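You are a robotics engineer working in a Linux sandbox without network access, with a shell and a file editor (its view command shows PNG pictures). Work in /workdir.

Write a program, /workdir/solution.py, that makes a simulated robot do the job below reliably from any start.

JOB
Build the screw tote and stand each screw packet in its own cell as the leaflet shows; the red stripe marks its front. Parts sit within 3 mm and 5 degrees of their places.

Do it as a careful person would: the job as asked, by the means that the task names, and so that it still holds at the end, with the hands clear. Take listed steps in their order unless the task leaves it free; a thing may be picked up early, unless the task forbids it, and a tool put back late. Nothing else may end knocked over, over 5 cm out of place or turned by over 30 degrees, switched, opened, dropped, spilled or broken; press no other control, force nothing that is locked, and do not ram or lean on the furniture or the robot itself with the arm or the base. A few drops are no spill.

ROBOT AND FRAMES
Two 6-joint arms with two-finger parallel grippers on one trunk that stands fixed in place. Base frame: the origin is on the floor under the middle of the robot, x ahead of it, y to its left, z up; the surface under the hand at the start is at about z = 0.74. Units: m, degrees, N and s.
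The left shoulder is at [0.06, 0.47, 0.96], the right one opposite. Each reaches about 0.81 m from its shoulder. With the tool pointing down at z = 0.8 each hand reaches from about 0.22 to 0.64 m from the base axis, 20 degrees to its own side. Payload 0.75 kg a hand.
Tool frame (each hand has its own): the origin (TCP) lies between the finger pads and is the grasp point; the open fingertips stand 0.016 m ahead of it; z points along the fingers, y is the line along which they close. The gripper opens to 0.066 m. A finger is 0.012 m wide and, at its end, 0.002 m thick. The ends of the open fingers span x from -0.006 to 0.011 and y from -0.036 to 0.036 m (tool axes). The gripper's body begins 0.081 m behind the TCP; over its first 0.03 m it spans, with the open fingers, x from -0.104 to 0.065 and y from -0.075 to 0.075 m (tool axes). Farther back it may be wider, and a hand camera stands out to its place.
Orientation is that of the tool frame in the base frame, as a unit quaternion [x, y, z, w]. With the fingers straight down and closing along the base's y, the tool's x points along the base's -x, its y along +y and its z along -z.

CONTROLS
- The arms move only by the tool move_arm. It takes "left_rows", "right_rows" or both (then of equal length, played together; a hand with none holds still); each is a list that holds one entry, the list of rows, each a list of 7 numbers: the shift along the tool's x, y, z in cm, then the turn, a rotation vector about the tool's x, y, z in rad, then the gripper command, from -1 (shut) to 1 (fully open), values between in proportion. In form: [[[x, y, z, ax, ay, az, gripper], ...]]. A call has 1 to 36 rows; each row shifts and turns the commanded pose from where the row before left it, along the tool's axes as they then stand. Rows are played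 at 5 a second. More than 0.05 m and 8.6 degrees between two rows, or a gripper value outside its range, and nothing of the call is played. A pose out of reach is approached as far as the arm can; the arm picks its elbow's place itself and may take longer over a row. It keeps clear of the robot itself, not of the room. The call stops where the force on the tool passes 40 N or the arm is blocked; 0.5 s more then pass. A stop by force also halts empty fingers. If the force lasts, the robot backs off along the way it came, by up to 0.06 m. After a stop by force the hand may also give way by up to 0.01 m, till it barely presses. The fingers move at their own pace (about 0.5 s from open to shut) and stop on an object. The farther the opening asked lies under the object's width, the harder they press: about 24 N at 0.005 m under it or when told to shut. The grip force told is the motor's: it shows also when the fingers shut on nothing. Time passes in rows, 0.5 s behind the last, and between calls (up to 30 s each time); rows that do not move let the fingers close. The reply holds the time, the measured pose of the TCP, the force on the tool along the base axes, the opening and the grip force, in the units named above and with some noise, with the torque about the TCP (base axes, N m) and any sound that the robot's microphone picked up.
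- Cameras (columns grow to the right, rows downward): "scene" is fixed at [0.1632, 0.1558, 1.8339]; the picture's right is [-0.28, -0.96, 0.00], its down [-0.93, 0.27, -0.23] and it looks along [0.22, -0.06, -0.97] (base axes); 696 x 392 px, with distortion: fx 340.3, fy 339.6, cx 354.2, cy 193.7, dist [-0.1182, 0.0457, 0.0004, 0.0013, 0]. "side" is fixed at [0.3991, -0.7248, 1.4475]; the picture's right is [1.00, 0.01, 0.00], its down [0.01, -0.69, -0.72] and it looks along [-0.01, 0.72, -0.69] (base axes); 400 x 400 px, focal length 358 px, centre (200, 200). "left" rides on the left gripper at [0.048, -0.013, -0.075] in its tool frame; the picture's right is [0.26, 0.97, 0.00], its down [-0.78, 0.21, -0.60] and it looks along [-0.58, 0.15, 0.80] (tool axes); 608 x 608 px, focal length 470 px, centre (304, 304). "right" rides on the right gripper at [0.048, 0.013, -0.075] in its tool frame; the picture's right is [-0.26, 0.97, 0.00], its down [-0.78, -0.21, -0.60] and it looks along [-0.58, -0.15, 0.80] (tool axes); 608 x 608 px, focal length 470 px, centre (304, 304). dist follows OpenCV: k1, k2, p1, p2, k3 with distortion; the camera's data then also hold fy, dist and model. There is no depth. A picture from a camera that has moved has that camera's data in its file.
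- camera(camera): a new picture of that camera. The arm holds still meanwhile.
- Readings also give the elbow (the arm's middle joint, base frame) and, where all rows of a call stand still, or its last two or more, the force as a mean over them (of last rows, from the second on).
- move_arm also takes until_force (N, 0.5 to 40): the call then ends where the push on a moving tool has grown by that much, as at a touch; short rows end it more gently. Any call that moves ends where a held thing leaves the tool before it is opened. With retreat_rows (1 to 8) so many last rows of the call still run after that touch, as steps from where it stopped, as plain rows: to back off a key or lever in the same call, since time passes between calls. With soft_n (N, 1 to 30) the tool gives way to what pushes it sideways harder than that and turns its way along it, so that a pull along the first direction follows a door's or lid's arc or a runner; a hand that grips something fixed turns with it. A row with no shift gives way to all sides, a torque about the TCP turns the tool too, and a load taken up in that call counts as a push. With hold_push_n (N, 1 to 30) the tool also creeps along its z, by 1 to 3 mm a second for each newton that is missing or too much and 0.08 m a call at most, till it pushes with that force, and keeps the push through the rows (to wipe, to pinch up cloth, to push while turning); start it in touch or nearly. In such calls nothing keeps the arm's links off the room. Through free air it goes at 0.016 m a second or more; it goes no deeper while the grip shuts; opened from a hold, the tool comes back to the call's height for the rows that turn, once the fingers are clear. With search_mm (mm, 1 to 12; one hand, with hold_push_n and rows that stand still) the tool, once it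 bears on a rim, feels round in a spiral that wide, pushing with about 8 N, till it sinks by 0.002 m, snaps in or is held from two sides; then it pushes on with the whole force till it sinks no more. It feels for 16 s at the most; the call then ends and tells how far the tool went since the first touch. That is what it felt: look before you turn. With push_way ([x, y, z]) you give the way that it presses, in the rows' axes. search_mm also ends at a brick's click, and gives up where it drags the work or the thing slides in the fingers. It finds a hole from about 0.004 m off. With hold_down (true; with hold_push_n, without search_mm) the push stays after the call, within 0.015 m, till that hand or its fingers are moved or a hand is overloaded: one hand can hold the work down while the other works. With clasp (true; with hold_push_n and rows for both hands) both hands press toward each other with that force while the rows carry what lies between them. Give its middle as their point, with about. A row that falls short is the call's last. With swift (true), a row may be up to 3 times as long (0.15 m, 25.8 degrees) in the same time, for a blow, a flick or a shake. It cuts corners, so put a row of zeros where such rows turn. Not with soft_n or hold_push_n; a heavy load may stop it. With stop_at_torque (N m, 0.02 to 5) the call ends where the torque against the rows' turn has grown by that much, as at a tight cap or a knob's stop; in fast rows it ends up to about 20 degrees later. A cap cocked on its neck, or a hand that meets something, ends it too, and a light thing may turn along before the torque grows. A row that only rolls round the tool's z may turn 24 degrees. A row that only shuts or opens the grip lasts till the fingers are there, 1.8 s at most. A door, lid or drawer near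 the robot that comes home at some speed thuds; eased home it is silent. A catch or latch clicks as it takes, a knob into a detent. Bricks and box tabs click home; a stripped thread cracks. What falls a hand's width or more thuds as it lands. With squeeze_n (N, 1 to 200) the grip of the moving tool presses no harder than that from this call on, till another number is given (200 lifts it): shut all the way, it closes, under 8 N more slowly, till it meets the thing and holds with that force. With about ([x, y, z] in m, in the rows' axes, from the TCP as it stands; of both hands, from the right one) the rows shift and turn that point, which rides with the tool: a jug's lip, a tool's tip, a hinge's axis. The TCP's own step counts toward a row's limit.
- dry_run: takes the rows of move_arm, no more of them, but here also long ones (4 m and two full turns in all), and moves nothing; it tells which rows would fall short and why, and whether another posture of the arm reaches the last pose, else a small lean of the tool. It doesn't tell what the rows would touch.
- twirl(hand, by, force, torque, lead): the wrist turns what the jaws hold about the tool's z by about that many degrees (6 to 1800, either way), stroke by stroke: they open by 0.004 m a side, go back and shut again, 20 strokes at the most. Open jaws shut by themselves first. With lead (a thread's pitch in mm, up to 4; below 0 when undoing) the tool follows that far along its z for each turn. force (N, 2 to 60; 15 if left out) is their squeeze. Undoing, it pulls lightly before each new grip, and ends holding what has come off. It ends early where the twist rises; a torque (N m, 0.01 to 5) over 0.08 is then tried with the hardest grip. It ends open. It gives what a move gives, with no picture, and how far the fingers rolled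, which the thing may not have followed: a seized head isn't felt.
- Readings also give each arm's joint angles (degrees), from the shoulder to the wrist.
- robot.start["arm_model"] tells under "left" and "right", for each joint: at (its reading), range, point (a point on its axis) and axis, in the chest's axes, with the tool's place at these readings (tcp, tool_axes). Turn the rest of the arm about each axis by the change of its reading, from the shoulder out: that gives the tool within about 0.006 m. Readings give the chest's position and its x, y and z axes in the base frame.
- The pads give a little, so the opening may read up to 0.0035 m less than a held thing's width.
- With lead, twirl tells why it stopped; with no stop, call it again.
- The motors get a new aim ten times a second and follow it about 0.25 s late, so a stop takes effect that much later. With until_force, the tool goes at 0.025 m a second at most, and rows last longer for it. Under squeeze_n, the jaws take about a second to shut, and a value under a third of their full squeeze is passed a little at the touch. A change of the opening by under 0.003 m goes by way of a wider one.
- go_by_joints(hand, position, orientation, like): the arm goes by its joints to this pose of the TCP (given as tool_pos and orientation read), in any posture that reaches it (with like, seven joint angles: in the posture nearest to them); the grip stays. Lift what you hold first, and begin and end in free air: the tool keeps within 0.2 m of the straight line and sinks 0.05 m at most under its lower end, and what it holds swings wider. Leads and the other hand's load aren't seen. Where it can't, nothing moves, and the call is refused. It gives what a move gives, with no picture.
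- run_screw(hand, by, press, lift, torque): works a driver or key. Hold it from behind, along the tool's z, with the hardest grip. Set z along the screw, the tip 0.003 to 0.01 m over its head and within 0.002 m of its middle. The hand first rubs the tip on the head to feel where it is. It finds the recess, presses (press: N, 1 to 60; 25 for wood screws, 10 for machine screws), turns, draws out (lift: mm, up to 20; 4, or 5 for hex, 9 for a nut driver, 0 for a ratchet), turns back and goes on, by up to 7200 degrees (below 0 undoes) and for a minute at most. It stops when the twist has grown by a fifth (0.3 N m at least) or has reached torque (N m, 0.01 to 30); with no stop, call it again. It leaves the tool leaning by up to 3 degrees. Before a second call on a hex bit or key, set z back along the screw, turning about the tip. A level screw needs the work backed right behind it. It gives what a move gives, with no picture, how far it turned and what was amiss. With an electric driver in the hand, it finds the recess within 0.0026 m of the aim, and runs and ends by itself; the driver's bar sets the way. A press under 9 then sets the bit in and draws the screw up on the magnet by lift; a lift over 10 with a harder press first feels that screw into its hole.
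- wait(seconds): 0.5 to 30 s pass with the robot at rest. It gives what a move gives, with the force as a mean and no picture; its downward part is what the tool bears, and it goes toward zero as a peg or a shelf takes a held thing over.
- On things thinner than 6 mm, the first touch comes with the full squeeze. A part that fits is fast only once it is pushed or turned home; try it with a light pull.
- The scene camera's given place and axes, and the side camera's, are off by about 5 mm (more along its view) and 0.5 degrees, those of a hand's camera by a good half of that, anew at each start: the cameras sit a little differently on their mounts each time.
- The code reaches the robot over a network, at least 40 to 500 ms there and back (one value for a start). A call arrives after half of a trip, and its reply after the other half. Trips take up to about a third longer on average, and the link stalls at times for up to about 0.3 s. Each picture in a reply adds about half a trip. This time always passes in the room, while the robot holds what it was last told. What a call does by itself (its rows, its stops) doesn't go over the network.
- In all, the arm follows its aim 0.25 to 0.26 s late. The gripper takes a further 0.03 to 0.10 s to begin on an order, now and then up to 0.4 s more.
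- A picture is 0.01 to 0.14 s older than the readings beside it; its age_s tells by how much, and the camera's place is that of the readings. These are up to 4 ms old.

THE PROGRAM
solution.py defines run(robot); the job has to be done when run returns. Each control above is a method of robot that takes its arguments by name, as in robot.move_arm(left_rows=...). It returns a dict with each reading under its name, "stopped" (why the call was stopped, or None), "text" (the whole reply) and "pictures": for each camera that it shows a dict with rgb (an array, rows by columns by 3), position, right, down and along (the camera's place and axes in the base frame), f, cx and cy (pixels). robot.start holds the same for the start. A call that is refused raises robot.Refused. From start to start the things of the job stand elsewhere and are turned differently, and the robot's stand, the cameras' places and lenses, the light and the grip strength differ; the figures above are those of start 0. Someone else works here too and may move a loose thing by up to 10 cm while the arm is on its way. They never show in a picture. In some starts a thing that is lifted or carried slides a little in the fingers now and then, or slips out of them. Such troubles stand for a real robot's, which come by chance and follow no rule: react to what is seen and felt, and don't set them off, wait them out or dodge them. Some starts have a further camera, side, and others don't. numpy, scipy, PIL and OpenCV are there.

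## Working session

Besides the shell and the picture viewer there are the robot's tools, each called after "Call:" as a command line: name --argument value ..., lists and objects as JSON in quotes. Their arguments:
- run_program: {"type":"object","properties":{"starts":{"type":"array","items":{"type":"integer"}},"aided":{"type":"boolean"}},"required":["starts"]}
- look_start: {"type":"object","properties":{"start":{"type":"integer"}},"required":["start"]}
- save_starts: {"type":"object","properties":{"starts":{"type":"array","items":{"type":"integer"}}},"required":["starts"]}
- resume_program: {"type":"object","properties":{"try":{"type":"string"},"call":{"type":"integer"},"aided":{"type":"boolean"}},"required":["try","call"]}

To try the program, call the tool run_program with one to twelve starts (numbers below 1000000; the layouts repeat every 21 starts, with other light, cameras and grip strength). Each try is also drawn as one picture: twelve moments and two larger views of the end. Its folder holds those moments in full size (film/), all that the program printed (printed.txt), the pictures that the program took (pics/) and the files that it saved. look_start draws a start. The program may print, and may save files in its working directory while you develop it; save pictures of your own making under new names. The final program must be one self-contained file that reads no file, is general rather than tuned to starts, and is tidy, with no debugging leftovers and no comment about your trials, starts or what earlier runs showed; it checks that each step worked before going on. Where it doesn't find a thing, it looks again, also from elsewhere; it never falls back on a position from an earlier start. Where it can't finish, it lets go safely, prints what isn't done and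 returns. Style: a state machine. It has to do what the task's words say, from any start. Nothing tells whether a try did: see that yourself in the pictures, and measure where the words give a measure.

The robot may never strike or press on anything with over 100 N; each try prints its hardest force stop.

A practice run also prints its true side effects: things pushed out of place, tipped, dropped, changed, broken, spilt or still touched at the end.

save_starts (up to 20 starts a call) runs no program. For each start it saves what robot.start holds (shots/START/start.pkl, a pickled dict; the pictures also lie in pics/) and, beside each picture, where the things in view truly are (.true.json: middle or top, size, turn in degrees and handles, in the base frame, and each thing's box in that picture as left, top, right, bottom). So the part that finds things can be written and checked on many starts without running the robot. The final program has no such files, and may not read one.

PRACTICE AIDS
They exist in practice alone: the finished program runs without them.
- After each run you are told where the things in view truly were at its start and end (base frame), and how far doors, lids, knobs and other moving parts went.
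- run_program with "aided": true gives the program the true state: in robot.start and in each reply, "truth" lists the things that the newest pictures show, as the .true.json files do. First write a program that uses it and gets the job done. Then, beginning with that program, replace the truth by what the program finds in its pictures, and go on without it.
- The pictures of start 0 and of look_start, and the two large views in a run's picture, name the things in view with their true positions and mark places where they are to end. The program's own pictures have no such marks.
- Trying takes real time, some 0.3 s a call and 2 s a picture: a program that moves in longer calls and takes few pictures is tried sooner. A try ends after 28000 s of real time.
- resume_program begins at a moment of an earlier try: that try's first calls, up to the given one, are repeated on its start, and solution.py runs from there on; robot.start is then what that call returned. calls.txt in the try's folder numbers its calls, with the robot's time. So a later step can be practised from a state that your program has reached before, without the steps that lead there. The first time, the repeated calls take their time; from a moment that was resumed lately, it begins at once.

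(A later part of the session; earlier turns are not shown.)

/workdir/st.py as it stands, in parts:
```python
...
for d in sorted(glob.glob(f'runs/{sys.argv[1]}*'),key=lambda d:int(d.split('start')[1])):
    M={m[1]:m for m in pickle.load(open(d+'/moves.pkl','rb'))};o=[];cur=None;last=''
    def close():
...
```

```bash
cd /workdir; cat src/g_plan.py
```

```text
# ---------------------------------------------------------------------------------------------
# Planning: grasps, places to set things down, paths and views
# ---------------------------------------------------------------------------------------------

PINCH = FINGERTIP - 3 * MM * Z
STAND_OFF = .05
DOWN = about(1, math.pi)
TOOL_ATTITUDES = np.array([about(2, way) @ about(1, -lean) @ about(2, roll - way) @ DOWN
                           for lean in np.arange(0, 76, 15) * DEG for roll in np.arange(0, 360, 22.5) * DEG
                           for way in np.arange(0, 360 if lean else 1, 30) * DEG])
Grasps = collections.namedtuple('Grasps', 'poses widths costs')
Carry = collections.namedtuple('Carry', 'arm grasp width target final cant')
# Jaws that meet a thing a little askew reach farther.
CANTS = [(shift(PINCH) @ about(0, angle * DEG) @ shift(-PINCH), abs(angle) / 4) for angle in (0, -5, 5, -10, 10, -15, 15, -22, 22)]


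@functools.cache
def grasps(shape):
    """All tool poses, in the shape's axes, that pinch it."""
    poses, widths, costs = [], [], []
    own = Solids([(shape, IDENTITY)])
    for (point, closing, width, cost), side in itertools.product(shape.pinches, (-1, 1)):
        square = shift(point)
        ahead = X if closing[2] else -Z
        square[:3, :3] = np.array([np.cross(side * closing, ahead), side * closing, ahead]).T
        tools = square @ about(1, np.arange(0, 360, 15) * DEG) @ shift(-PINCH)
        balls = hand_balls(round(width + 2 * MM, 4))
        room = own.distance(carry(tools, balls[:, :3]).reshape(-1, 3)).reshape(len(tools), -1) - balls[:, 3]
        for tool in tools[(room.min(1) > 0) | (shape is FLOOR)]:
            poses.append(tool)
            widths.append(width)
            costs.append(cost)
    return Grasps(np.array(poses), np.array(widths), np.array(costs))


def shortfall(have, want):
    return np.maximum(1 - have / want, 0) ** 2


def opening(shape, width):
    """How wide the fingers come up to a thing."""
    return min(width + (4.5 if shape is FLOOR else 11) * MM, OPEN)


def release(shape, width):
    """How wide the fingers leave a thing that sits in the tote."""
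    return width + (3.6 if shape.kind == 'packet' else 7) * MM


class Planner:
    def __init__(self, room):
        self.room = room
        self.whim = 0.0     # chance that is added to all costs, so that a retry goes another way

    @staticmethod
    def gap(arm, joints, width, solids):
        """How near the arm comes to the solids or the table, for each set of joint angles."""
        middles, radii = arm.balls(joints, width)
        gaps = np.minimum(solids.distance(middles, .11), middles[..., 2] - TABLE_Z)
        if (middles[..., 2] - radii)[middles[..., 0] - radii < .21].min(initial=1) < .88:
            gaps = np.minimum(gaps, Solids([BASE_PLATE]).distance(arm.balls(joints, width, True)[0], .125) - .012)
        return (gaps - radii).min(-1)

    @staticmethod
    def apart(arm, joints):
        """How near the arm comes to the other one."""
        other, gaps = arm.other, []
        for told in (False, True):
            mine, my_radii = arm.balls(joints, max(arm.grip, arm.width), told)
            theirs, their_radii = other.balls(np.array([other.joints, *other.claims]), other.width, told)
            theirs, their_radii = np.concatenate(theirs), np.tile(their_radii, len(theirs))
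            squares = dot(mine, mine)[..., None] + dot(theirs, theirs) - 2 * mine @ theirs.T
            gaps.append((np.sqrt(np.abs(squares)) - my_radii[:, None] - their_radii).min((-1, -2)))
        return np.min(gaps, 0)

    def clearance(self, arm, path, solids):
        gaps = np.minimum(self.gap(arm, path, max(arm.grip, arm.width), solids), self.apart(arm, path) - .025)
        if arm.held:
            shape = arm.held.shape
            points = carry(arm.tool_at(path) @ arm.held.local, np.vstack([shape.corners, shape.edges[::3, 0]]))
            gaps = np.minimum(gaps, np.minimum(solids.distance(points), points[..., 2] - TABLE_Z).min(-1))
        return gaps

    @staticmethod
    def paced(arm, corners):
        """Joint angles, one set a row, that lead through the corners and ease in and out."""
        fine = np.concatenate([np.linspace(a, b, 12) for a, b in itertools.pairwise(corners)])
        poses = arm.tool_at(fine)
        steps = offset(poses[:-1], poses[1:])
        rows = np.r_[0, np.cumsum(np.maximum(norm(steps[:, :3], axis=1) / .04, norm(steps[:, 3:], axis=1) / .13) + 1e-9)]
        count = int(rows[-1]) + 3
        pace = np.minimum(np.minimum(np.arange(count), np.arange(count)[::-1]) + 1, 3)
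        return np.array([np.interp(np.cumsum(pace) / pace.sum() * rows[-1], rows, column) for column in fine.T]).T

    def route(self, arm, goal):
        """A free path to these joint angles, or None."""
        solids = self.room.solids([arm.held])
        ends = np.array([arm.joints, goal])
        tools, end_gaps = arm.tool_at(ends), self.clearance(arm, ends, solids)
        margin = .018 + min(2 * arm.tool.doubt()[:3].max(), .02)

        def via(pose):
            return np.clip(arm.solve(pose), LOWEST, HIGHEST)

        def detours():
            for a, b in sorted(itertools.product((0, .03, .06, .1, .15, .2), repeat=2), key=sum):
                yield [via(raised(tool, lift)) for tool, lift in zip(tools, (a, b)) if lift]
            for back, lift in itertools.product((.08, .15, .25), (.02, .08)):
                yield [via(shift(back * unit((arm.shoulder - tool[:3, 3]) * [1, 1, 0]) + lift * Z) @ tool) for tool in tools]
            for _ in range(80):
                first, last = (via(shift(RANDOM.uniform((-.07, -.07, .02), (.05, .07, .2))) @ tool) for tool in tools)
                yield [first, np.clip((first + last) / 2 + RANDOM.normal(0, .3, 6), LOWEST, HIGHEST), last]

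        for detour in detours():
            path = self.paced(arm, [ends[0], *detour, goal])
            dense = np.concatenate([path, (path[1:] + path[:-1]) / 2])
            away = norm(arm.tool_at(dense)[:, None, :3, 3] - tools[:, :3, 3], axis=2)
            if (self.clearance(arm, dense, solids) > np.minimum((end_gaps + .15 * away).min(1) - 3 * MM, margin)).all():
                return path
        return None

    def viewpoint(self, arm, points, distance, dislike, solids):
        """Joint angles from which the arm's camera sees the points, and their cost; dislike rates the direction of sight."""
        target = points.mean(0)
        ray = unit(rotate(arm.camera.local, np.array([0, -.2, 1])))
        poses, costs = [], []
        for stretch in (1, 1.2, 1.45, 1.8, 2.3):
            pose = shift(target) @ TOOL_ATTITUDES @ shift(-arm.camera.local[:3, 3] - ray * distance * stretch)
            poses.append(pose)
            costs.append(2 * (stretch - 1) + .5 * (1 + pose[:, 2, 2]) + dislike(rotate(pose, ray), pose))
        poses, costs = np.concatenate(poses), np.concatenate(costs)
        joints = arm.solve(poses)
        costs += self.whim * RANDOM.random(len(costs))
        costs = np.where(arm.leeway(joints) > 2 * DEG, costs + .15 * np.abs(joints - arm.joints).max(1), np.inf)
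        obstacles, margin = self.room.solids(), .02 + min(3 * arm.tool.doubt()[:3].max(), .04)
        middles, radii = arm.other.balls(arm.other.joints, arm.other.width)
        best, least = None, np.inf
        for batch in np.array_split(np.argsort(costs), 80):
            batch = batch[costs[batch] < least]
            if not len(batch):
                break
            free = (self.apart(arm, joints[batch]) > .05) & (self.gap(arm, joints[batch], OPEN, obstacles) > margin)
            for i in batch[free]:
                eye = (poses[i] @ arm.camera.local)[:3, 3]
                rays = points - eye
                nearest = eye + np.clip((middles - eye) @ rays.T / dot(rays, rays), 0, 1)[..., None] * rays
                hidden = (norm(nearest - middles[:, None], axis=2) < radii[:, None]).any(0)
                cost = costs[i] + 4 * np.mean(hidden | (solids or obstacles).hide(eye, points))
                if cost < least:
                    best, least = joints[i], cost
        return best, least

    def ease(self, shape, poses, cant=IDENTITY):
        """For each pose, the cost of each arm's grasps as far as the joints go: [pose, arm and grasp]."""
        hold = grasps(shape)._replace(poses=grasps(shape).poses @ cant)
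        lean = np.arccos(np.clip(-poses[:, 2, :3] @ hold.poses[:, :3, 2].T, -1, 1))
        out = np.full((len(poses), 2, len(hold.poses)), np.inf)
        for side, arm in enumerate(self.room.arms):
            wrists = carry(poses, hold.poses[:, :3, 3] - HAND * hold.poses[:, :3, 2])
            which = np.nonzero((lean < 77 * DEG) & (norm(wrists - arm.shoulder, axis=2) < .615))
            joints = arm.solve(poses[which[0]] @ hold.poses[which[1]])
            leeway = arm.leeway(joints)
            cost = hold.costs[which[1]] + shortfall(leeway, 12 * DEG)
            cost += (lean[which] / (38 * DEG)) ** 2 + (lean[which] / (54 * DEG)) ** 6
            out[which[0], side, which[1]] = np.where(leeway > DEG, cost, np.inf)
        return (out + self.whim * RANDOM.random(out.shape[1:])).reshape(len(poses), -1)

    def crowding(self, shape, pose, costs, solids, spread_to, rise=.025, cant=IDENTITY):
        """Adds to one pose's grasp costs what stands in the hand's way."""
        hold, costs, brush = grasps(shape), costs.reshape(2, -1).copy(), -.002 * (spread_to is release)
        for (side, arm), width in itertools.product(enumerate(self.room.arms), np.unique(hold.widths)):
            for step, lift, fingers, least in ((0, 0, spread_to(shape, width), brush), (0, rise, width, .001),
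                                               (.02, 0, spread_to(shape, width), .001), (STAND_OFF, 0, width + .015, .004)):
                which = np.flatnonzero(np.isfinite(costs[side]) & (hold.widths == width))
                if len(which):
                    joints = arm.solve(raised(pose, lift) @ hold.poses[which] @ cant @ shift(-step * Z))
                    gap = np.where(arm.leeway(joints) > -DEG, self.gap(arm, joints, fingers, solids), -1)
                    costs[side, which] += np.where(gap > least, shortfall(gap, .008) + 1500 * np.maximum(-gap, 0), np.inf)
                    costs[side, which] += 2 * bool(lift) * shortfall((joints - LOWEST)[:, 2], 22 * DEG)
        return costs.ravel()

    def remoteness(self, spots):
        """How far the spots lie beyond the reach of a hand that points down."""
        return np.maximum(np.min([norm(spots - arm.shoulder, axis=1) for arm in self.room.arms], 0) - .58, 0)

    def takes(self, thing, solids):
        """The cost of each grasp of a thing where it stands, the cant that goes with it, and its cost without one."""
        costs = []
        for cant, toll in CANTS[:7 if thing.shape in BOARDS else None]:
            ease, = self.ease(thing.shape, thing.pose[None], cant)
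            costs.append(self.crowding(thing.shape, thing.pose, ease, solids, opening, cant=cant) + toll)
            if costs[0].min() < .5:
                break
        return np.min(costs, 0), [CANTS[i][0] for i in np.argmin(costs, 0)], costs[0]

    def places(self, thing, attitudes, reserved, prefer, count):
        """Free poses on the table, on so many spots, and what speaks against each."""
        cell, shape = .01, thing.shape
        xs, ys = (np.arange(*span, cell) for span in WORK_AREA.T)
        cells = grid(xs, ys, [TABLE_Z + .015])
        free = np.minimum(self.room.solids([thing]).distance(cells), self.room.inside_table(cells) + .01)
        free = np.minimum(free, Solids(reserved).distance(cells) - .02).reshape(len(xs), len(ys)).astype(np.float32)
        spots = cells[free.ravel() > .035][::3]
        if not len(spots):
            raise Trouble('there is no free spot on the table')
        turns = (about(2, np.arange(0, 360, 30) * DEG)[:, None] @ np.array(attitudes)).reshape(-1, 4, 4)
        outline = rotate(turns, shape.edges[some(len(shape.edges), 40), 0] - shape.middle)
        outline = np.concatenate([outline, rotate(turns, shape.corners - shape.middle)], 1)
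        gaps = sample(free, (((spots[:, None, None] + outline)[..., :2] - WORK_AREA[0]) / cell)[..., ::-1]).min(2)
        costs = np.where(gaps > .025, prefer(spots)[:, None] + 2 * np.maximum(1 - gaps / .055, 0), np.inf)
        chosen = []
        for i in np.argsort(costs.min(1)):
            if len(chosen) < count and norm(spots[chosen] - spots[i], axis=1).min(initial=1) > .055:
                chosen.append(i)
        spot, way = np.nonzero(np.isfinite(costs[chosen]))
        return shape.resting(turns[way], spots[chosen][spot]), costs[chosen][spot, way]

    def carry(self, thing, goals, goal_costs=0, rise=None, reserved=(), direct=False):
        """The first move of the cheapest way to bring a thing to one of the goals, which are seats
        in the tote if they are entered from a rise. Unless direct, it may lead to a place for a new grasp."""
        shape, solids = thing.shape, self.room.solids([thing])
        poses = np.concatenate([[thing.pose], goals])
        costs, tolls = self.ease(shape, poses), np.r_[np.inf, np.broadcast_to(goal_costs, len(goals))]
        costs[0], cants, square = self.takes(thing, solids)
        checked, staged, strict = {0}, False, rise is not None and shape not in BOARDS
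        while True:
            ends = slice(1, 1 + len(goals))
            steps = (1 if rise is None else 1.5) * costs[ends] + tolls[ends, None]
            layers = [(steps.min(0), steps.argmin(0) + 1, None)]
            for _ in range(2 * staged):
                onward = costs + layers[-1][0]
                steps = costs + (tolls + onward.min(1))[:, None]
                steps[:ends.stop] = np.inf
                layers.append((steps.min(0), steps.argmin(0), onward.argmin(1)))
            totals = np.array([costs[0] + layer[0] for layer in layers])
            if strict:     # only a thin thing rights itself between canted jaws
                totals[0] = square + layers[0][0]
            depth, first = np.unravel_index(totals.argmin(), totals.shape)
            if totals.min() > 5 and not (staged or direct):
                attitudes = [level(goals[0]), level(thing.pose)]
                upright = attitudes[0][2, :3] @ attitudes[1][2, :3]
                attitudes = attitudes[:1 + (upright < .9)] + shape.attitudes[1:2] * int(upright < -.9 and shape.kind == 'packet')
                more, toll = self.places(thing, attitudes, reserved, lambda spots: (
                    2 * norm(spots - goals[:, :3, 3].mean(0), axis=1) + 2 * self.remoteness(spots)), 36)
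                poses, tolls, staged = np.concatenate([poses, more]), np.r_[tolls, toll + 3.5], True
                costs = np.concatenate([costs, self.ease(shape, more)])
                continue
            if not np.isfinite(totals.min()):
                raise Trouble(f'no way is found to move the {thing.name}')
            stops, grasp = [0], first
            for _, where, next_grasp in layers[depth::-1]:
                stops.append(where[grasp])
                grasp = None if next_grasp is None else next_grasp[stops[-1]]
            if checked.issuperset(stops):
                hold = grasps(shape)
                side, index = divmod(first, len(hold.poses))
                self.note = (round(totals.min(), 1), depth)
                cant = cants[first] if depth or not strict else IDENTITY
                move = Carry(self.room.arms[side], hold.poses[index], hold.widths[index], poses[stops[1]], depth == 0, cant)
                if shape in BOARDS or np.allclose(cant, IDENTITY):
                    return move
                ease = np.where(np.arange(len(square)) == first, self.ease(shape, move.target[None], cant)[0], np.inf)
                if self.crowding(shape, move.target, ease, solids, opening, cant=cant)[first] < costs[stops[1], first] + 1:
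                    return move._replace(grasp=move.grasp @ cant, cant=IDENTITY)
                costs[stops[1], first] = np.inf
            for i in set(stops) - checked:
                seat = rise is not None and ends.start <= i < ends.stop
                costs[i] = self.crowding(shape, poses[i], costs[i], solids, *((release, rise) if seat else (opening,)))
                checked.add(i)

    def aside(self, move):
        """A move that sets the held thing down on a free spot, as it now lies in the fingers."""
        arm, thing = move.arm, move.arm.held
        attitudes = [level(move.target), level(thing.pose)]
        poses, costs = self.places(thing, attitudes, (), lambda spots: 3 * np.abs(norm(spots - arm.shoulder, axis=1) - .5), 30)
        tools = poses @ inverse(thing.local)
        joints = arm.solve(tools)
        able = (arm.leeway(joints) > 4 * DEG) & (self.gap(arm, joints, OPEN, self.room.solids([thing])) > 0)
        if not able.any():
            raise Trouble(f'there is no place to set the {thing.name} down')
        costs += 3 * tools[:, 2, 2] + self.whim * RANDOM.random(len(costs))
        return move._replace(target=poses[np.where(able, costs, np.inf).argmin()], final=False)


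def level(pose):
    """The turn that keeps the same face of a thing up, laid square to the room."""
    up = np.round(pose[2, :3] / np.abs(pose[2, :3]).max() * .5001)
    out = IDENTITY.copy()
    out[:3, :3] = [np.roll(up, 1), np.cross(up, np.roll(up, 1)), up]
    return out
```

```bash
cd /workdir; cat src/f_room.py
```

```text
# ---------------------------------------------------------------------------------------------
# The room: finding the things and keeping track of them
# ---------------------------------------------------------------------------------------------

WORK_AREA = np.array([[.17, -.75], [.86, .8]])
BASE_PLATE = (Shape('plate', 'wood').box(200, 620, -100, 0), shift([-.03, 0, .835]))
PEDESTAL = Shape('pedestal', 'wood').box(75, 75, -130, -20)
TABLE, LEAFLET_WIDTH = (.73, 1.3), .42
LEAFLET = functools.reduce(lambda shape, rise: shape.box(220, 100, rise, rise + 50, y=97 + .25 * rise, painted=False),
                           range(0, 300, 50), Shape('leaflet', 'wood'))
NUDGED = [(spread((2, 2, .1), (.1, .1, 1)),), (spread((10, 10, .1), (.1, .1, 6)),)]
GOOD_FIT = .6      # the share of a thing's edge points that must lie on edges in the picture


class Room:
    def __init__(self, robot):
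        self.robot, self.belief = robot, Belief()
        self.arms = left, right = [Arm(robot, self.belief, side) for side in ('left', 'right')]
        left.other, right.other = right, left
        self.overhead = Frame(self.belief, None, camera_pose(robot.start['pictures']['scene']), spread((5, 5, 10), .5))
        self.floor, self.rack, self.holder = (Thing(self.belief, shape) for shape in (FLOOR, RACK, HOLDER))
        self.boards = [Thing(self.belief, shape) for shape, _ in RACK_SLOTS]
        self.small = [Thing(self.belief, shape) for shape in (*PACKETS.values(), RAIL, RAIL, POST, POST, POST, POST)]
        self.things = [self.floor, self.rack, self.holder, *self.boards, *self.small]
        self.stands = [Frame(self.belief, self.floor, IDENTITY, spread(1, 1)) for _ in range(3)]    # of earlier pictures
        self.table = np.array([[.35, -.4], [.75, .5]])      # two corners of what is known to be table
        self.leaflet = None     # its shape and pose
        self.phantoms = []      # shapes and poses that a look from close by has disproved
        for board, (_, slot) in zip(self.boards, RACK_SLOTS):
            board.reset(self.rack, slot, spread((.5, .15, .1), .12))

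    @property
    def present(self):
        return [thing for thing in self.things if thing.found]

    def family(self, root):
        return [root] + [thing for thing in self.things if thing.parent is root]

    def solids(self, without=()):
        fixed = [BASE_PLATE] + [(PEDESTAL, shift(arm.shoulder)) for arm in self.arms]
        return Solids(fixed + [self.leaflet] * bool(self.leaflet) +
                      [(thing.shape, thing.pose) for thing in self.present if thing not in without])

    def inside_table(self, points):
        """How far the points lie inside the table's outline."""
        return np.minimum(points[..., :2] - self.table[0], self.table[1] - points[..., :2]).min(-1)

    def view(self, picture, frame):
        view = View(picture, frame)
        for arm in self.arms:
            own = frame is arm.camera
            margin = int(7 + 4 * arm.camera.doubt(arm.tool)[:3].max() / MM) if own else 1 + 3 * bool(frame.parent)
            for side, levels in itertools.product((-1, 1), itertools.pairwise(FINGER[:, 0])):
                corners = np.vstack([finger_section(z, side, arm.width) for z in levels])
                view.cover(carry(arm.tool.pose, corners), margin)
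            if not own:
                middles, radii = arm.balls(arm.joints, arm.width)
                view.cover_balls(middles[radii > .012], radii[radii > .012])
        points = grid(np.arange(.2, .85, .015), np.arange(-.6, .7, .015), [TABLE_Z])
        points = points[(self.inside_table(points) > .01) & view.shows(view.pixels(points))]
        points = points[some(len(points), 500)]
        view.balance(points[~self.solids().hide(frame.pose[:3, 3], points)])
        return view

    def overview(self):
        return self.view(self.robot.camera(camera='scene')['pictures']['scene'], self.overhead)

    def look(self, *arms):
        pictures = [arm.photograph() for arm in arms]
        return [self.view(picture, arm.camera) for picture, arm in zip(pictures, arms)]

    def map_table(self, view):
        """Finds the table's rims and the leaflet's foot in the overhead picture."""
        def step(points, way, low, high):
            ahead, behind = view.pixels(points + way), view.pixels(points - way)
            bright, dark = (np.clip(view.image[view.index(pixels)][..., 2], low, high) for pixels in (ahead, behind))
            return np.mean(np.clip(bright - dark, -.08, .08) * view.shows(ahead) * view.shows(behind), axis=-1)

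        xs, ys = np.arange(.19, .42, .004), np.arange(-.2, .3, .004)
        front = xs[step(xs[:, None, None] * X + grid([0], np.arange(-.4, .5, .01), [TABLE_Z]), .006 * X, .1, .45).argmax()]
        rims = ys[:, None, None] * Y + grid(front + np.arange(.03, .68, .01), [0], [TABLE_Z])
        middle = ys[sum(step(rims + side * TABLE[1] / 2 * Y, -side * .006 * Y, .1, .45) for side in (-1, 1)).argmax()]
        self.table = np.array([[front, middle - TABLE[1] / 2], [front + TABLE[0], middle + TABLE[1] / 2]])

        def rate(poses, blur):
            foot = carry(poses, grid(np.linspace(-1, 1, 60) * LEAFLET_WIDTH / 2, [0], [0]))
            return sum(step(foot, way * poses[:, None, :3, 1], .56, .7) for way in (blur, blur, .02, .05)) / 4

        def shake(poses, blur):
            return poses @ motion(RANDOM.normal(size=(len(poses), 6)) * blur * [2, .5, 0, 0, 0, 3])

        places = grid(front + np.arange(.25, .65, .02), middle + np.arange(-.3, .3, .04), np.arange(-20, 21, 5) * DEG)
        guesses = shift(places * [1, 1, 0] + TABLE_Z * Z) @ about(2, places[:, 2] - math.pi / 2)
        pose, score = anneal(guesses, rate, shake, (.025, .015, .01, .006, .004), 750)
        if score < .03:
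            raise Trouble('the leaflet is not in view')
        self.leaflet = LEAFLET, pose

    def taken(self, view, without):
        """The pixels that show known things."""
        mask = np.zeros_like(view.covered)
        known = [(thing.shape, thing.pose) for thing in self.present if thing not in without]
        for shape, pose in known + self.phantoms * (view.frame is self.overhead):
            for corners in carry(pose, shape.corners).reshape(-1, 8, 3):
                view.cover(corners, 1, mask)
        return mask

    def looks(self, view, thing):
        """The shape of a thing with all that sits on it."""
        group = self.family(thing)
        if len(group) == 1:
            return thing.shape
        whole, inward = Shape(thing.shape.kind, 'wood'), inverse(thing.pose)
        eye = carry(inward, view.frame.pose[:3, 3]) if thing.found or thing.astray else Z
        for part in group:
            others = Solids((other.shape, inward @ other.pose) for other in group if other is not part)
            whole.add(part.shape, inward @ part.pose, functools.partial(others.hide, eye))
        return whole

    def spot(self, view, shape, taken, attitude, level=TABLE_Z, near=None, count=2500):
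        """The best pose of a shape that rests on a level, anywhere or near a point, and its score."""
        free = (view.tint(shape.tint) & ((taken | view.covered) == 0)).astype(np.uint8)
        depth = cv2.distanceTransform(free, cv2.DIST_L2, 3)
        pixels = np.argwhere(depth > 1.2)
        if len(pixels) < 4:
            return IDENTITY, 0
        pixels = pixels[RANDOM.integers(len(pixels), size=20000)]
        points = view.ground(pixels[:, ::-1], level - rotate(attitude, shape.corners - shape.middle)[:, 2].min())
        keep = self.inside_table(points) > .008 if near is None else norm((points - near)[:, :2], axis=1) < shape.size
        keep &= (points[:, :2] > WORK_AREA[0]).all(1) & (points[:, :2] < WORK_AREA[1]).all(1)
        chosen = np.flatnonzero(keep)[:2 * count]
        chosen = chosen[~Solids([self.leaflet]).hide(view.frame.pose[:3, 3], points[chosen])]
        if not len(chosen):
            return IDENTITY, 0
        chosen = np.resize(chosen, count)
        guesses = shape.resting(about(2, RANDOM.uniform(0, 2 * math.pi, count)) @ attitude, points[chosen], level)
        return view.search(shape, guesses, taken)

    def sight(self, view, thing, near=None):
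        """The best pose of a thing on the table, in the holder or in the rack, and its score."""
        shape, taken = self.looks(view, thing), self.taken(view, self.family(thing))
        options = [self.spot(view, shape, taken, attitude, near=near)
                   for attitude in (shape.attitudes if thing.astray else [IDENTITY])]
        for host, places in ((self.holder, HOLDER_SLOTS), (self.rack, RACK_SLOTS)):
            poses = [host.pose @ local for kind, local in places if kind is shape and host.found]
            poses = [pose for pose in poses if near is None or norm((pose[:3, 3] - near)[:2]) < .6 * shape.size]
            if poses:
                options.append(view.search(shape, np.array(poses), self.taken(view, [thing, host]), count=200))
        return max(options, key=lambda option: option[1])

    def adopt(self, view, thing, pose):
        """Believes that the thing is where the picture shows it."""
        pose = thing.shape.nearest(pose, thing.pose)
        thing.reset(None, pose, spread(.1, .1))
        thing.loosen(spread((40, 40, 0), (0, 0, 20)), shift(thing.middle))
        pixel = norm(pose[:3, 3] - view.frame.pose[:3, 3]) / view.focal[0]
        error = 1.2 * pixel + MM
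        thing.pin(view.frame, pose, [error, error, 1, 1, 1, 2 * error / thing.shape.size], shift(thing.middle))
        thing.found, thing.checked = True, False
        thing.facing[:] = 0

    def discover(self, view, thing):
        """Looks for a thing whose place is not known."""
        pose, thing.score = self.sight(view, thing)
        if thing.score > .4:
            self.adopt(view, thing, pose)
            for board in self.family(thing)[1:]:
                board.found = board.checked = True
        return thing.found

    def lose(self, thing):
        self.phantoms += [(thing.shape, thing.pose)] * (thing.parent is None and thing not in (self.floor, self.rack))
        thing.attach(None)
        thing.found, thing.checked, thing.astray = False, False, True

    def review(self):
        """Looks from overhead whether the loose things are still where they were."""
        view = self.overview()
        for thing in self.present:
            if thing.parent is None and len(self.family(thing)) == 1 and thing is not self.rack:
                shown, tinted = view.painted(thing, self.solids([thing]))
                if shown > .8 and tinted < .3:
                    thing.checked = False
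                    self.discover(view, thing)

    def examine(self, view, thing):
        """Settles from close by how a thing stands that has been seen from afar."""
        pose, score = self.sight(view, thing, thing.middle)
        if score > .3:
            self.adopt(view, thing, pose)
            thing.checked = self.follow(view, [thing]).quality > GOOD_FIT
        return thing.checked

    def follow(self, view, things, slacks=()):
        """Fits things to a picture, allowing ever larger moves of the first if they do not fit well."""
        fit, cov = Fit(view, things, self.present), self.belief.cov
        for slack in slacks:
            if fit.quality < .85:
                self.belief.cov = cov.copy()
                things[0].loosen(*slack)
                wider = Fit(view, things, self.present)
                if wider.merit > max(fit.merit + .1, GOOD_FIT):
                    fit, cov = wider, self.belief.cov
                self.belief.cov = cov
        if fit.quality > GOOD_FIT:
            fit.accept()
            if view.frame.parent and not things[0].seat:
                self.vote(view, things[0])
        return fit

    def vote(self, view, thing):
        """Gathers evidence of which way a post's grooves face, or which end of a packet bears the label."""
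        facings = np.array(thing.shape.facings)
        if len(facings) == 1:
            return
        solids, eye = Solids.of(self.present), view.frame.pose[:3, 3]
        marks = np.zeros(len(facings))
        for i, pose in enumerate(thing.pose @ facings):
            side = rotate(pose, Y) @ unit(eye - thing.middle)
            if thing.shape is POST:
                marks[i] = view.groove(pose, solids)
            elif abs(side) > .25:
                points = carry(pose, grid(range(-20, 21, 4), [math.copysign(21, side)], range(11, 18, 2)) * MM)
                pixels = view.pixels(points)
                at = view.index(pixels[view.shows(pixels) & ~solids.hide(eye, points)])
                marks[i] = (1 - 2.0 * view.tint(thing.shape.tint)[at]).sum() / 25
        thing.facing += marks + np.roll(marks, -1) if thing.shape is POST else marks
        best = thing.facing.argmax()
        if best:
            thing.relabel(facings[best])
            thing.facing = np.roll(thing.facing, -best)

    def confirm(self, view, thing):
        """Whether a hand's picture shows the thing about where it is believed to be."""
        if thing.checked or thing.shape.size > .06:
            thing.loosen(spread(.3, .3))
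            slacks = [(spread((size, size, .1), (.1, .1, size / thing.shape.size / 15)), shift(thing.middle)) for size in (2, 8)]
            thing.checked = self.follow(view, self.family(thing), slacks).quality > GOOD_FIT
        return thing.checked or thing.parent is None and self.examine(view, thing)

    def audit(self, views, thing):
        """Settles how a part lies on the tote: in its seat, or as one of the pictures suggests if that
        suits all of them clearly better. Says whether the part is there at all."""
        loose = thing.shape.kind == 'packet'
        play = spread((.7, .7, .1), (.3, .3, 1)) if loose else spread((.5, .5, .3), 1)
        slacks = [spread((size, size, .1), (.3, .3, size)) if loose else spread((.5, .5, 2 * size), (1, size, 1)) for size in (2, 4)]

        def rate(local):
            thing.reset(self.floor, local, play)
            fits = [self.follow(view, [thing]) for view in views]
            return (sum(fit.count * fit.quality for fit in fits) + 15) / (sum(fit.count for fit in fits) + 20)

        options = [(rate(thing.seat.local) + (.02 if loose else .15), thing.seat.local)]
        for view, slack in itertools.product(views, slacks * int(options[0][0] < .9)):
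            thing.reset(self.floor, thing.seat.local, slack)
            if self.follow(view, [thing]).quality > GOOD_FIT:
                local = thing.local
                options.append((rate(local), local))
        return rate(max(options, key=lambda option: option[0])[1]) > .25

    def rest(self, thing):
        """Believes that a thing has come to rest on the table."""
        pose, flat = thing.pose, level(thing.pose)
        pose = thing.shape.resting(about(2, heading(pose @ inverse(flat))) @ flat, thing.middle)
        thing.reset(None, pose, spread(.1, .1))
        thing.loosen(spread((2, 2, 0), (0, 0, 2)), shift(thing.middle))

    def track(self, view, without=()):
        """Updates all that shows well in a hand's picture."""
        eye = view.frame.pose[:3, 3]
        for thing in self.present:
            if thing.parent is None and thing not in without and norm(thing.middle - eye) < .3 + 2 * thing.shape.size:
                group = self.family(thing)
                shown, _ = view.painted(thing, Solids.of(t for t in self.present if t not in group))
                if thing in (self.floor, self.rack):
                    if shown > .15:
                        thing.checked |= self.follow(view, group).quality > GOOD_FIT
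                elif shown > .6 and thing.checked:
                    self.follow(view, [thing])
                elif shown > .9 and view.frame.doubt()[3:].max() < .7 * DEG:
                    self.examine(view, thing)
```

```bash
cd /workdir; grep -nE "STATE|TROUBLE|PLAN|REPLY" runs/026_start100006/log.txt | sed -E 's/ +/ /g; s/ real .*//' | cut -c1-170 | awk 'NR>55 && NR<125'
```

```text
352:[309 577] STATE insert post
390:[337 620] STATE choose post
392:[338 620] PLAN post left from [280. 431. 778.] to [404. 134. 758.] lean 0 0 at [ 0. 0. 30.] w 0.022 final True (np.float64(0.0), np.int64(0)) 0.3s
393:[338 620] STATE pick post
402:[347 636] STATE insert post
439:[374 685] STATE verify post
450:[384 704] STATE choose post
452:[385 704] PLAN divider left from [511. 308. 774.] to [343. 60. 748.] lean 0 0 at [-13. 0. 39.] w 0.006 final True (np.float64(0.2), np.int64(0)) 0.2s
453:[385 704] STATE pick divider
463:[395 720] STATE insert divider
491:[416 761] STATE choose divider
493:[417 761] PLAN divider left from [551. 304. 774.] to [343. -6. 748.] lean 0 0 at [13. 0. 39.] w 0.006 final True (np.float64(1.0), np.int64(0)) 0.5s
494:[417 761] STATE pick divider
501:[425 774] STATE insert divider
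531:[447 810] STATE verify divider
544:[457 825] STATE choose divider
546:[458 825] PLAN long wall left from [391. 322. 770.] to [281. 27. 758.] lean 0 0 at [ 0. 0. 31.] w 0.006 final True (np.float64(0.0), np.int64(0)) 0.4s
547:[458 825] STATE pick long wall
557:[468 842] STATE insert long wall
589:[492 888] STATE choose long wall
591:[493 888] PLAN long wall left from [351. 326. 770.] to [405. 29. 758.] lean 0 0 at [ 0. 0. 31.] w 0.006 final True (np.float64(0.0), np.int64(0)) 0.4s
592:[493 888] STATE pick long wall
601:[503 907] STATE insert long wall
604:[506 917] REPLY {'stopped': 'stopped in row 10 (left hand): the held thing left the tool; the commanded pose is now the measured one', 'stopped in row 10 (left hand)'
605:[506 917] TROUBLE the left arm stopped: stopped in row 10 (left hand): the held thing left the tool; the commanded pose is now the measured one ['insert', 'run', 'app
606:[506 917] STATE recover long wall
607:[506 917] STATE choose long wall
608:[507 917] STATE search long wall
609:[507 917] STATE survey long wall
632:[521 950] STATE choose long wall
633:[522 950] PLAN long wall left from [281. 27. 780.] to [405. 29. 758.] lean 0 0 at [ 0. 0. 31.] w 0.006 final True (np.float64(0.0), np.int64(0)) 0.4s
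634:[522 950] STATE pick long wall
640:[529 962] STATE insert long wall
671:[552 1005] STATE choose long wall
673:[553 1005] PLAN long wall left from [405. 28. 780.] to [281. 26. 758.] lean 0 0 at [ 0. 0. 31.] w 0.006 final True (np.float64(0.0), np.int64(0)) 0.4s
674:[553 1005] STATE pick long wall
682:[562 1018] STATE insert long wall
711:[583 1063] STATE choose long wall
713:[584 1063] PLAN long wall left from [281. 26. 781.] to [404. 28. 758.] lean 0 0 at [ 0. 0. 31.] w 0.006 final True (np.float64(0.0), np.int64(0)) 0.4s
714:[584 1063] STATE pick long wall
722:[594 1076] STATE insert long wall
752:[616 1113] STATE choose long wall
754:[617 1113] PLAN long wall left from [405. 28. 780.] to [281. 26. 759.] lean 0 0 at [ 0. 0. 31.] w 0.006 final True (np.float64(0.0), np.int64(0)) 0.4s
755:[617 1113] STATE pick long wall
762:[625 1124] STATE insert long wall
793:[648 1170] STATE choose long wall
795:[649 1170] PLAN long wall left from [281. 26. 781.] to [405. 28. 758.] lean 0 0 at [ 0. 0. 31.] w 0.006 final True (np.float64(0.0), np.int64(0)) 0.5s
796:[649 1170] STATE pick long wall
805:[660 1185] STATE insert long wall
832:[679 1219] STATE choose long wall
834:[680 1219] PLAN long wall left from [405. 28. 780.] to [281. 26. 759.] lean 0 0 at [ 0. 0. 31.] w 0.006 final True (np.float64(0.0), np.int64(0)) 0.4s
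835:[680 1219] STATE pick long wall
847:[693 1235] STATE insert long wall
877:[715 1282] STATE choose long wall
879:[716 1282] PLAN long wall left from [281. 26. 780.] to [405. 28. 758.] lean 0 0 at [ 0. 0. 31.] w 0.006 final True (np.float64(0.0), np.int64(0)) 0.4s
880:[716 1282] STATE pick long wall
891:[729 1298] STATE insert long wall
918:[748 1331] STATE choose long wall
920:[749 1331] PLAN long wall left from [405. 28. 780.] to [281. 26. 758.] lean 0 0 at [ 0. 0. 31.] w 0.006 final True (np.float64(0.0), np.int64(0)) 0.5s
921:[749 1331] STATE pick long wall
933:[762 1348] STATE insert long wall
979:[794 1407] STATE choose long wall
981:[795 1407] PLAN long wall left from [281. 26. 780.] to [405. 28. 758.] lean 0 0 at [ 0. 0. 31.] w 0.006 final True (np.float64(0.0), np.int64(0)) 0.5s
982:[795 1407] STATE pick long wall
990:[805 1420] STATE insert long wall
1019:[826 1464] STATE choose long wall
1021:[827 1464] PLAN long wall left from [405. 28. 780.] to [281. 26. 758.] lean 0 0 at [ 0. 0. 31.] w 0.006 final True (np.float64(0.0), np.int64(0)) 0.4s
1022:[827 1464] STATE pick long wall
1032:[838 1479] STATE insert long wall
```

```bash
cd /workdir; sed -i "s/M={m\[1\]:m for m in pickle.load(open(d+'\/moves.pkl','rb'))};/M={m[1]:m for m in pickle.load(open(d+'\/moves.pkl','rb'))} if glob.glob(d+'\/moves.pkl') else {};/" st.py; python3 st.py 026_start10001 4;python3 st.py 026_start10002 4
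```

```text
100013: posL15/40#9@246 raiL15/133#5@657 raiL15/115#12@697 yelL45/47#6@781 greR0/83#6@896 [1133 2382] END real 2817
100014: <559 fingers have not got rail> <566 rail has moved> greR0/93#5@726 [893 1640] END real 1992
100015: <129 fingers do not get around floor> posL0/97#7@175 posR15/57#7@214 bluL15/53#5@663 [886 1734] END real 2153
100016: lonL0/117#7@434 <608 right arm stopped: stopped in row 8 (right hand): held thing> raiR0/121#6@627 purR0/121#5@710 <802 left arm stopped: stopped in row 11 (left hand): held thing > [987 1847] END real 2312
100017: <70 yellow packet not where it was seen> <137 green packet has moved> <187 fingers do not get around floor> lonL0/110#7@402 shoL30/82#7@516 raiR0/71#7@618 raiL0/135#8@659 <766 fingers do not get around purple packet> purL15/44#6@776 [1063 2074] END real 2570
100018: <37 right camera does not find floor of tote> <204 fingers do not get around floor> lonL0/125#6@529 raiL15/48#6@669 bluL15/52#6@826 greR0/86#9@870 <967 right arm stopped: stopped in row 10 (right hand): held thin> [1113 1953] END real 2492
100019: posL0/120#7@180 hanL15/35#7@532 oraL0/39#5@710 greR0/103#6@772 purR0/89#6@902 [997 1950] END real 2446
100020: <597 left arm stopped: stopped in row 1 (left hand): held thing l> raiL0/112#6@617 raiL30/76#5@656 greR0/55#15@712 yelR0/101#7@803 <857 right arm stopped: stopped in row 7 (right hand): held thing> <1043 left arm stopped: stopped in row 12 (left hand): held thing > purR0/101#5@1089 [1177 2125] END real 2696
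100021: <94 blue packet has moved> <224 no way found to seat post> !! !! !! !! !! [272 610] END real 682
100022: posR0/130#9@227 redR30/114#5@637 bluL15/45#5@697 oraL15/40#6@836 [980 1750] END real 2206
100023: posL0/138#7@235 shoL0/107#6@429 raiR0/92#6@550 raiL15/118#8@584 bluL15/51#5@749 yelR0/118#5@784 <825 right arm stopped: stopped in row 14 (right hand): held thin> [909 1755] END real 2245
```

```bash
cd /workdir; ./lg 026_start100006 493 522 'STATE|TROUBLE|move|sight|REPLY'; echo; ./lg 026_start100016 596 630 'STATE|TROUBLE|move|sight|PLAN'; echo;  ./lg 026_start100016 795 825 'STATE|TROUBLE|move|sight|PLAN'
```

```text
[493 888] STATE pick long wall
[494 896] move left rows30 to [352.8 329 842.5] err [0.8 -0.2 -0.1] dq [0.07 0.06 -0.07 -0.11 -0.12 0.23] w 0.0127
[499 902] move left rows5 to [351.9 329 813.4] err [0.1 -0.4 -0.9] dq [-0.03 0.23 -0.11 -0.04 0 0.19] w 0.0165
[500 904] move left rows4 to [352.5 329.6 791.5] err [0.7 0.3 -0.8] dq [0.14 0.26 -0.19 -0.07 0.07 0.2 ] w 0.0165
[501 905] move left rows1 to [349.8 330.1 791 ] err [-1.9 0.8 -1.3] dq [-0.04 0.06 0.3 0.04 -0.13 -0.09] w 0.0165
[502 906] move left rows1 to [352 329.5 792.3] err [0.3 0.2 0.1] dq [0.19 -0.01 -0.01 -0.38 -0.04 0.39] w 0.0165
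[503 907] STATE insert long wall
[504 909] move left rows5 to [352.9 330 816.6] err [0.8 0.1 -0.6] dq [0.08 0.26 -0.24 -0 0.14 0.11] w 0.0047
[505 915] move right rows24 to [273.1 -549.8 997.9] err [3.3 0.3 -2.3] dq [0.36 1.05 -0.35 0.03 -0.18 0.11] w 0.066
[506 917] REPLY {'stopped': 'stopped in row 10 (left hand): the held thing left the tool; the commanded pose is now the measured one', 'stopped in row
[506 917] TROUBLE the left arm stopped: stopped in row 10 (left hand): the held thing left the tool; the commanded pose is now the measured one ['inse
[506 917] STATE recover long wall
[506 917] STATE choose long wall
[507 917] STATE search long wall
[507 917] STATE survey long wall
[509 923] move left rows19 to [199.3 671.4 1049.2] err [-0.7 1.5 -0.5] dq [0.33 0.39 -0.21 0.01 0.13 -0.03] w 0.0
[510 926] move right rows10 to [202.4 -669.5 1045.6] err [2.4 0.5 -4.4] dq [0.81 0.81 0.19 -0.34 -0.11 0.69] w 0.066
[511 926] sight@511 long wall 0.42 [364.61 266.68 743 ]
[512 932] move left rows19 to [378.1 181.1 863.7] err [-1 0.2 1.6] dq [-0.07 -0.46 0.41 -0 -0.22 -0 ] w 0.0
[515 934] sight@515 long wall 0.36 [410.87 294.19 748.22]
[516 940] move left rows18 to [458.6 371.2 883.5] err [0.8 -0.5 1.1] dq [-0.17 -0.08 -0.22 0.27 0.03 -0.21] w 0.066
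[518 940] sight@518 long wall 0.31 [345.34 223.84 743 ]
[519 949] move left rows33 to [325.1 312.6 846.6] err [-0.9 -0.1 -2 ] dq [-0.28 0.23 0.1 0.24 -0.38 -0.58] w 0.066
[521 950] sight@521 long wall 0.32 [370.52 232.02 743 ]
[521 950] STATE choose long wall
[522 950] STATE pick long wall

[596 1125] move right rows31 to [393.1 -440.1 809.2] err [0.3 0.9 -1.8] dq [0.22 0.33 -0.02 -0.2 -0.32 0.28] w 0.0661
[600 1129] move right rows1 to [392.1 -439 810.6] err [0.3 -0.8 -0.6] dq [-0.15 0.06 0.06 0.01 -0.23 -0.34] w 0.0331
[601 1131] move right rows5 to [392.4 -437.3 782.8] err [0.6 0.9 -0.3] dq [0.25 0.08 -0.04 -0.31 -0.18 0.56] w 0.0331
[602 1133] move right rows4 to [391.3 -439.1 761.6] err [-0.5 -0.9 0.4] dq [-0.05 -0.16 0.18 -0.32 -0.06 -0.01] w 0.0331
[603 1134] move right rows1 to [391.3 -439 762 ] err [-0.6 -0.8 0.8] dq [-0.06 -0.17 0.07 -0.23 0.21 0.09] w 0.0331
[604 1136] move right rows1 to [393 -438.5 762.1] err [1.1 -0.3 1 ] dq [-0.07 -0.17 0.01 -0.03 -0.15 -0 ] w 0.0331
[605 1137] move right rows1 to [391.9 -438.1 760.9] err [0.1 -0 -0.3] dq [-0.06 0.05 0 0.17 -0.07 -0.29] w 0.0331
[606 1138] STATE insert rail
[607 1140] move right rows5 to [393.1 -438 787.3] err [1.1 0.6 1.2] dq [0.1 -0.06 -0.29 -0.07 0.34 -0.01] w 0.0209
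[608 1142] TROUBLE the right arm stopped: stopped in row 8 (right hand): the held thing left the tool; the commanded pose is now the measured one ['in
[608 1142] STATE recover rail
[608 1142] STATE choose rail
[609 1142] STATE search rail
[609 1142] STATE survey rail
[610 1148] move left rows22 to [198.9 671.4 1051.8] err [-0.8 1.4 2 ] dq [-0.13 0.35 -0.66 0.58 0.64 -0.27] w 0.0658
[612 1154] move right rows21 to [200.5 -670.6 1047.8] err [0.5 -0.3 -2.4] dq [-0.05 0.54 0.03 0.13 0.05 -0.26] w 0.0
[613 1154] sight@613 rail 0.82 [398.65 -451.46 740 ]
[614 1159] move right rows13 to [332.1 -456.4 844.6] err [0 0.2 -1.3] dq [0.08 0.47 -0.25 -0.13 0.26 0.12] w 0.0
[617 1161] STATE choose rail
[618 1161] PLAN rail right from [398 -451 748.] to [344 -98 802.] lean 0 0 at [-20 0 8.] w 0.022 final True (np.float64(1.4), np.int64(0)) 0.2s
[618 1161] STATE pick rail
[619 1164] move right rows7 to [411.4 -433.5 811.6] err [-0.5 -0.8 0.3] dq [-0.1 -0.11 0.12 -0.07 0 -0.09] w 0.0661
[623 1169] move right rows5 to [411.3 -433 784 ] err [-0.4 -0.1 0.7] dq [0.04 -0.16 0.06 -0.16 0.11 0.2 ] w 0.0331
[624 1171] move right rows4 to [410.2 -434.4 760.3] err [-1.5 -1.6 -1 ] dq [-0.21 0.12 0.09 -0.05 0.18 -0.11] w 0.0331
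[625 1172] move right rows1 to [413 -433 761.1] err [1.2 -0.1 -0.2] dq [-0.02 0.11 -0.15 -0.07 -0.11 -0.11] w 0.0331
[626 1174] move right rows1 to [412.3 -432.7 761.1] err [0.5 0.2 -0.3] dq [0.04 0.09 -0.1 -0.08 -0.02 -0.02] w 0.0331
[627 1175] STATE insert rail
[628 1177] move right rows5 to [412.2 -433.3 785.9] err [-0.4 -0.7 -0.1] dq [-0.07 0.01 0.01 -0.1 0.09 0.01] w 0.0209
[629 1182] move right rows21 to [318.6 -100.2 858.5] err [-1.8 -2.5 -1.6] dq [-0.06 -0.27 0.81 0.18 -0.38 0 ] w 0.0209

[795 1458] move left rows1 to [489.2 61.8 864.9] err [-0.2 0.3 2.9] dq [0.03 -0.41 0.22 -0.07 -0.02 0.04] w 0.0629
[796 1460] move left rows6 to [495.6 59.8 834.9] err [-0 1.8 0 ] dq [0.09 -0.03 0 0.09 0.39 -0.07] w 0.0629
[797 1462] move left rows4 to [500.7 55 814.9] err [0.3 -0.2 1.2] dq [-0.01 -0.03 -0.19 0.04 0.2 -0.19] w 0.0629
[798 1464] move left rows1 to [499 56.7 811.1] err [-1.4 1.5 -2.6] dq [0.02 -0.05 0.58 -0.04 -0.23 0 ] w 0.0629
[799 1465] move left rows1 to [500.4 55.5 813.9] err [-0.1 0.3 0.2] dq [-0.02 -0.03 0.01 0.12 0.09 0.09] w 0.0629
[800 1466] STATE insert blue packet
[801 1468] move left rows5 to [500 56 834.8] err [-0.1 0.3 -4.1] dq [0.11 0.46 -0.14 -0.33 -0.02 0.21] w 0.0516
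[802 1471] TROUBLE the left arm stopped: stopped in row 11 (left hand): the held thing left the tool; the commanded pose is now the measured one ['ins
[802 1471] STATE recover blue packet
[802 1471] STATE choose blue packet
[803 1471] STATE search blue packet
[803 1471] STATE survey blue packet
[805 1478] move left rows24 to [199.9 669.5 1048.9] err [-0.1 -0.5 -0.8] dq [-0.16 0.02 0.14 0.12 -0.01 -0.07] w 0.0
[806 1482] move right rows10 to [202.6 -671.3 1050 ] err [2.6 -1.2 -0 ] dq [0.22 0.64 -0.51 0.14 0.11 0.25] w 0.0525
[807 1482] sight@807 blue packet 0.68 [471.17 60.42 740 ]
[808 1488] move left rows22 to [442.5 93.9 846.7] err [2.1 1.8 -1.9] dq [0.31 0.31 -0.17 -0.06 0.03 0.3 ] w 0.0
[811 1490] sight@811 blue packet 0.55 [470.76 62.86 740 ]
[811 1490] STATE choose blue packet
[812 1490] PLAN blue packet left from [471 64 773.] to [373 75 759.] lean 0 0 at [0 10 60.] w 0.052000000000000005 final True (np.float64(4.7), np.int
[812 1490] STATE pick blue packet
[813 1498] move left rows23 to [466.6 76.8 862.8] err [0 1.2 -0.2] dq [0.04 -0.06 0.15 0.12 0.07 -0.07] w 0.0655
[817 1502] move left rows5 to [466.3 75.9 837.3] err [-0 0.4 1.9] dq [0 -0.22 0.05 0.07 0.15 -0.01] w 0.0655
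[818 1504] move left rows5 to [466.1 76 813.2] err [-0.2 0.4 -0.2] dq [-0 -0.11 0.24 0.06 -0.14 0 ] w 0.0655
[819 1506] STATE insert blue packet
[820 1508] move left rows5 to [466.6 75.9 837.1] err [-0 -0 -1.1] dq [0.03 0.11 0.01 -0.1 -0.08 -0.04] w 0.0516
[821 1513] move left rows19 to [386.9 74.9 905.2] err [0.5 -0 -6.3] dq [0.07 0.61 0.18 -0.08 -0.49 0.08] w 0.0516
[824 1516] move left rows2 to [385.9 74.7 900.2] err [0.2 -0.6 0 ] dq [-0.01 0.03 -0.05 -0.04 -0.12 -0.09] w 0.0516
[825 1517] move left rows1 to [384.8 76.1 895.5] err [-0.9 0.8 -1.7] dq [-0.01 0.04 0.26 -0.01 -0.03 0.24] w 0.0516
```

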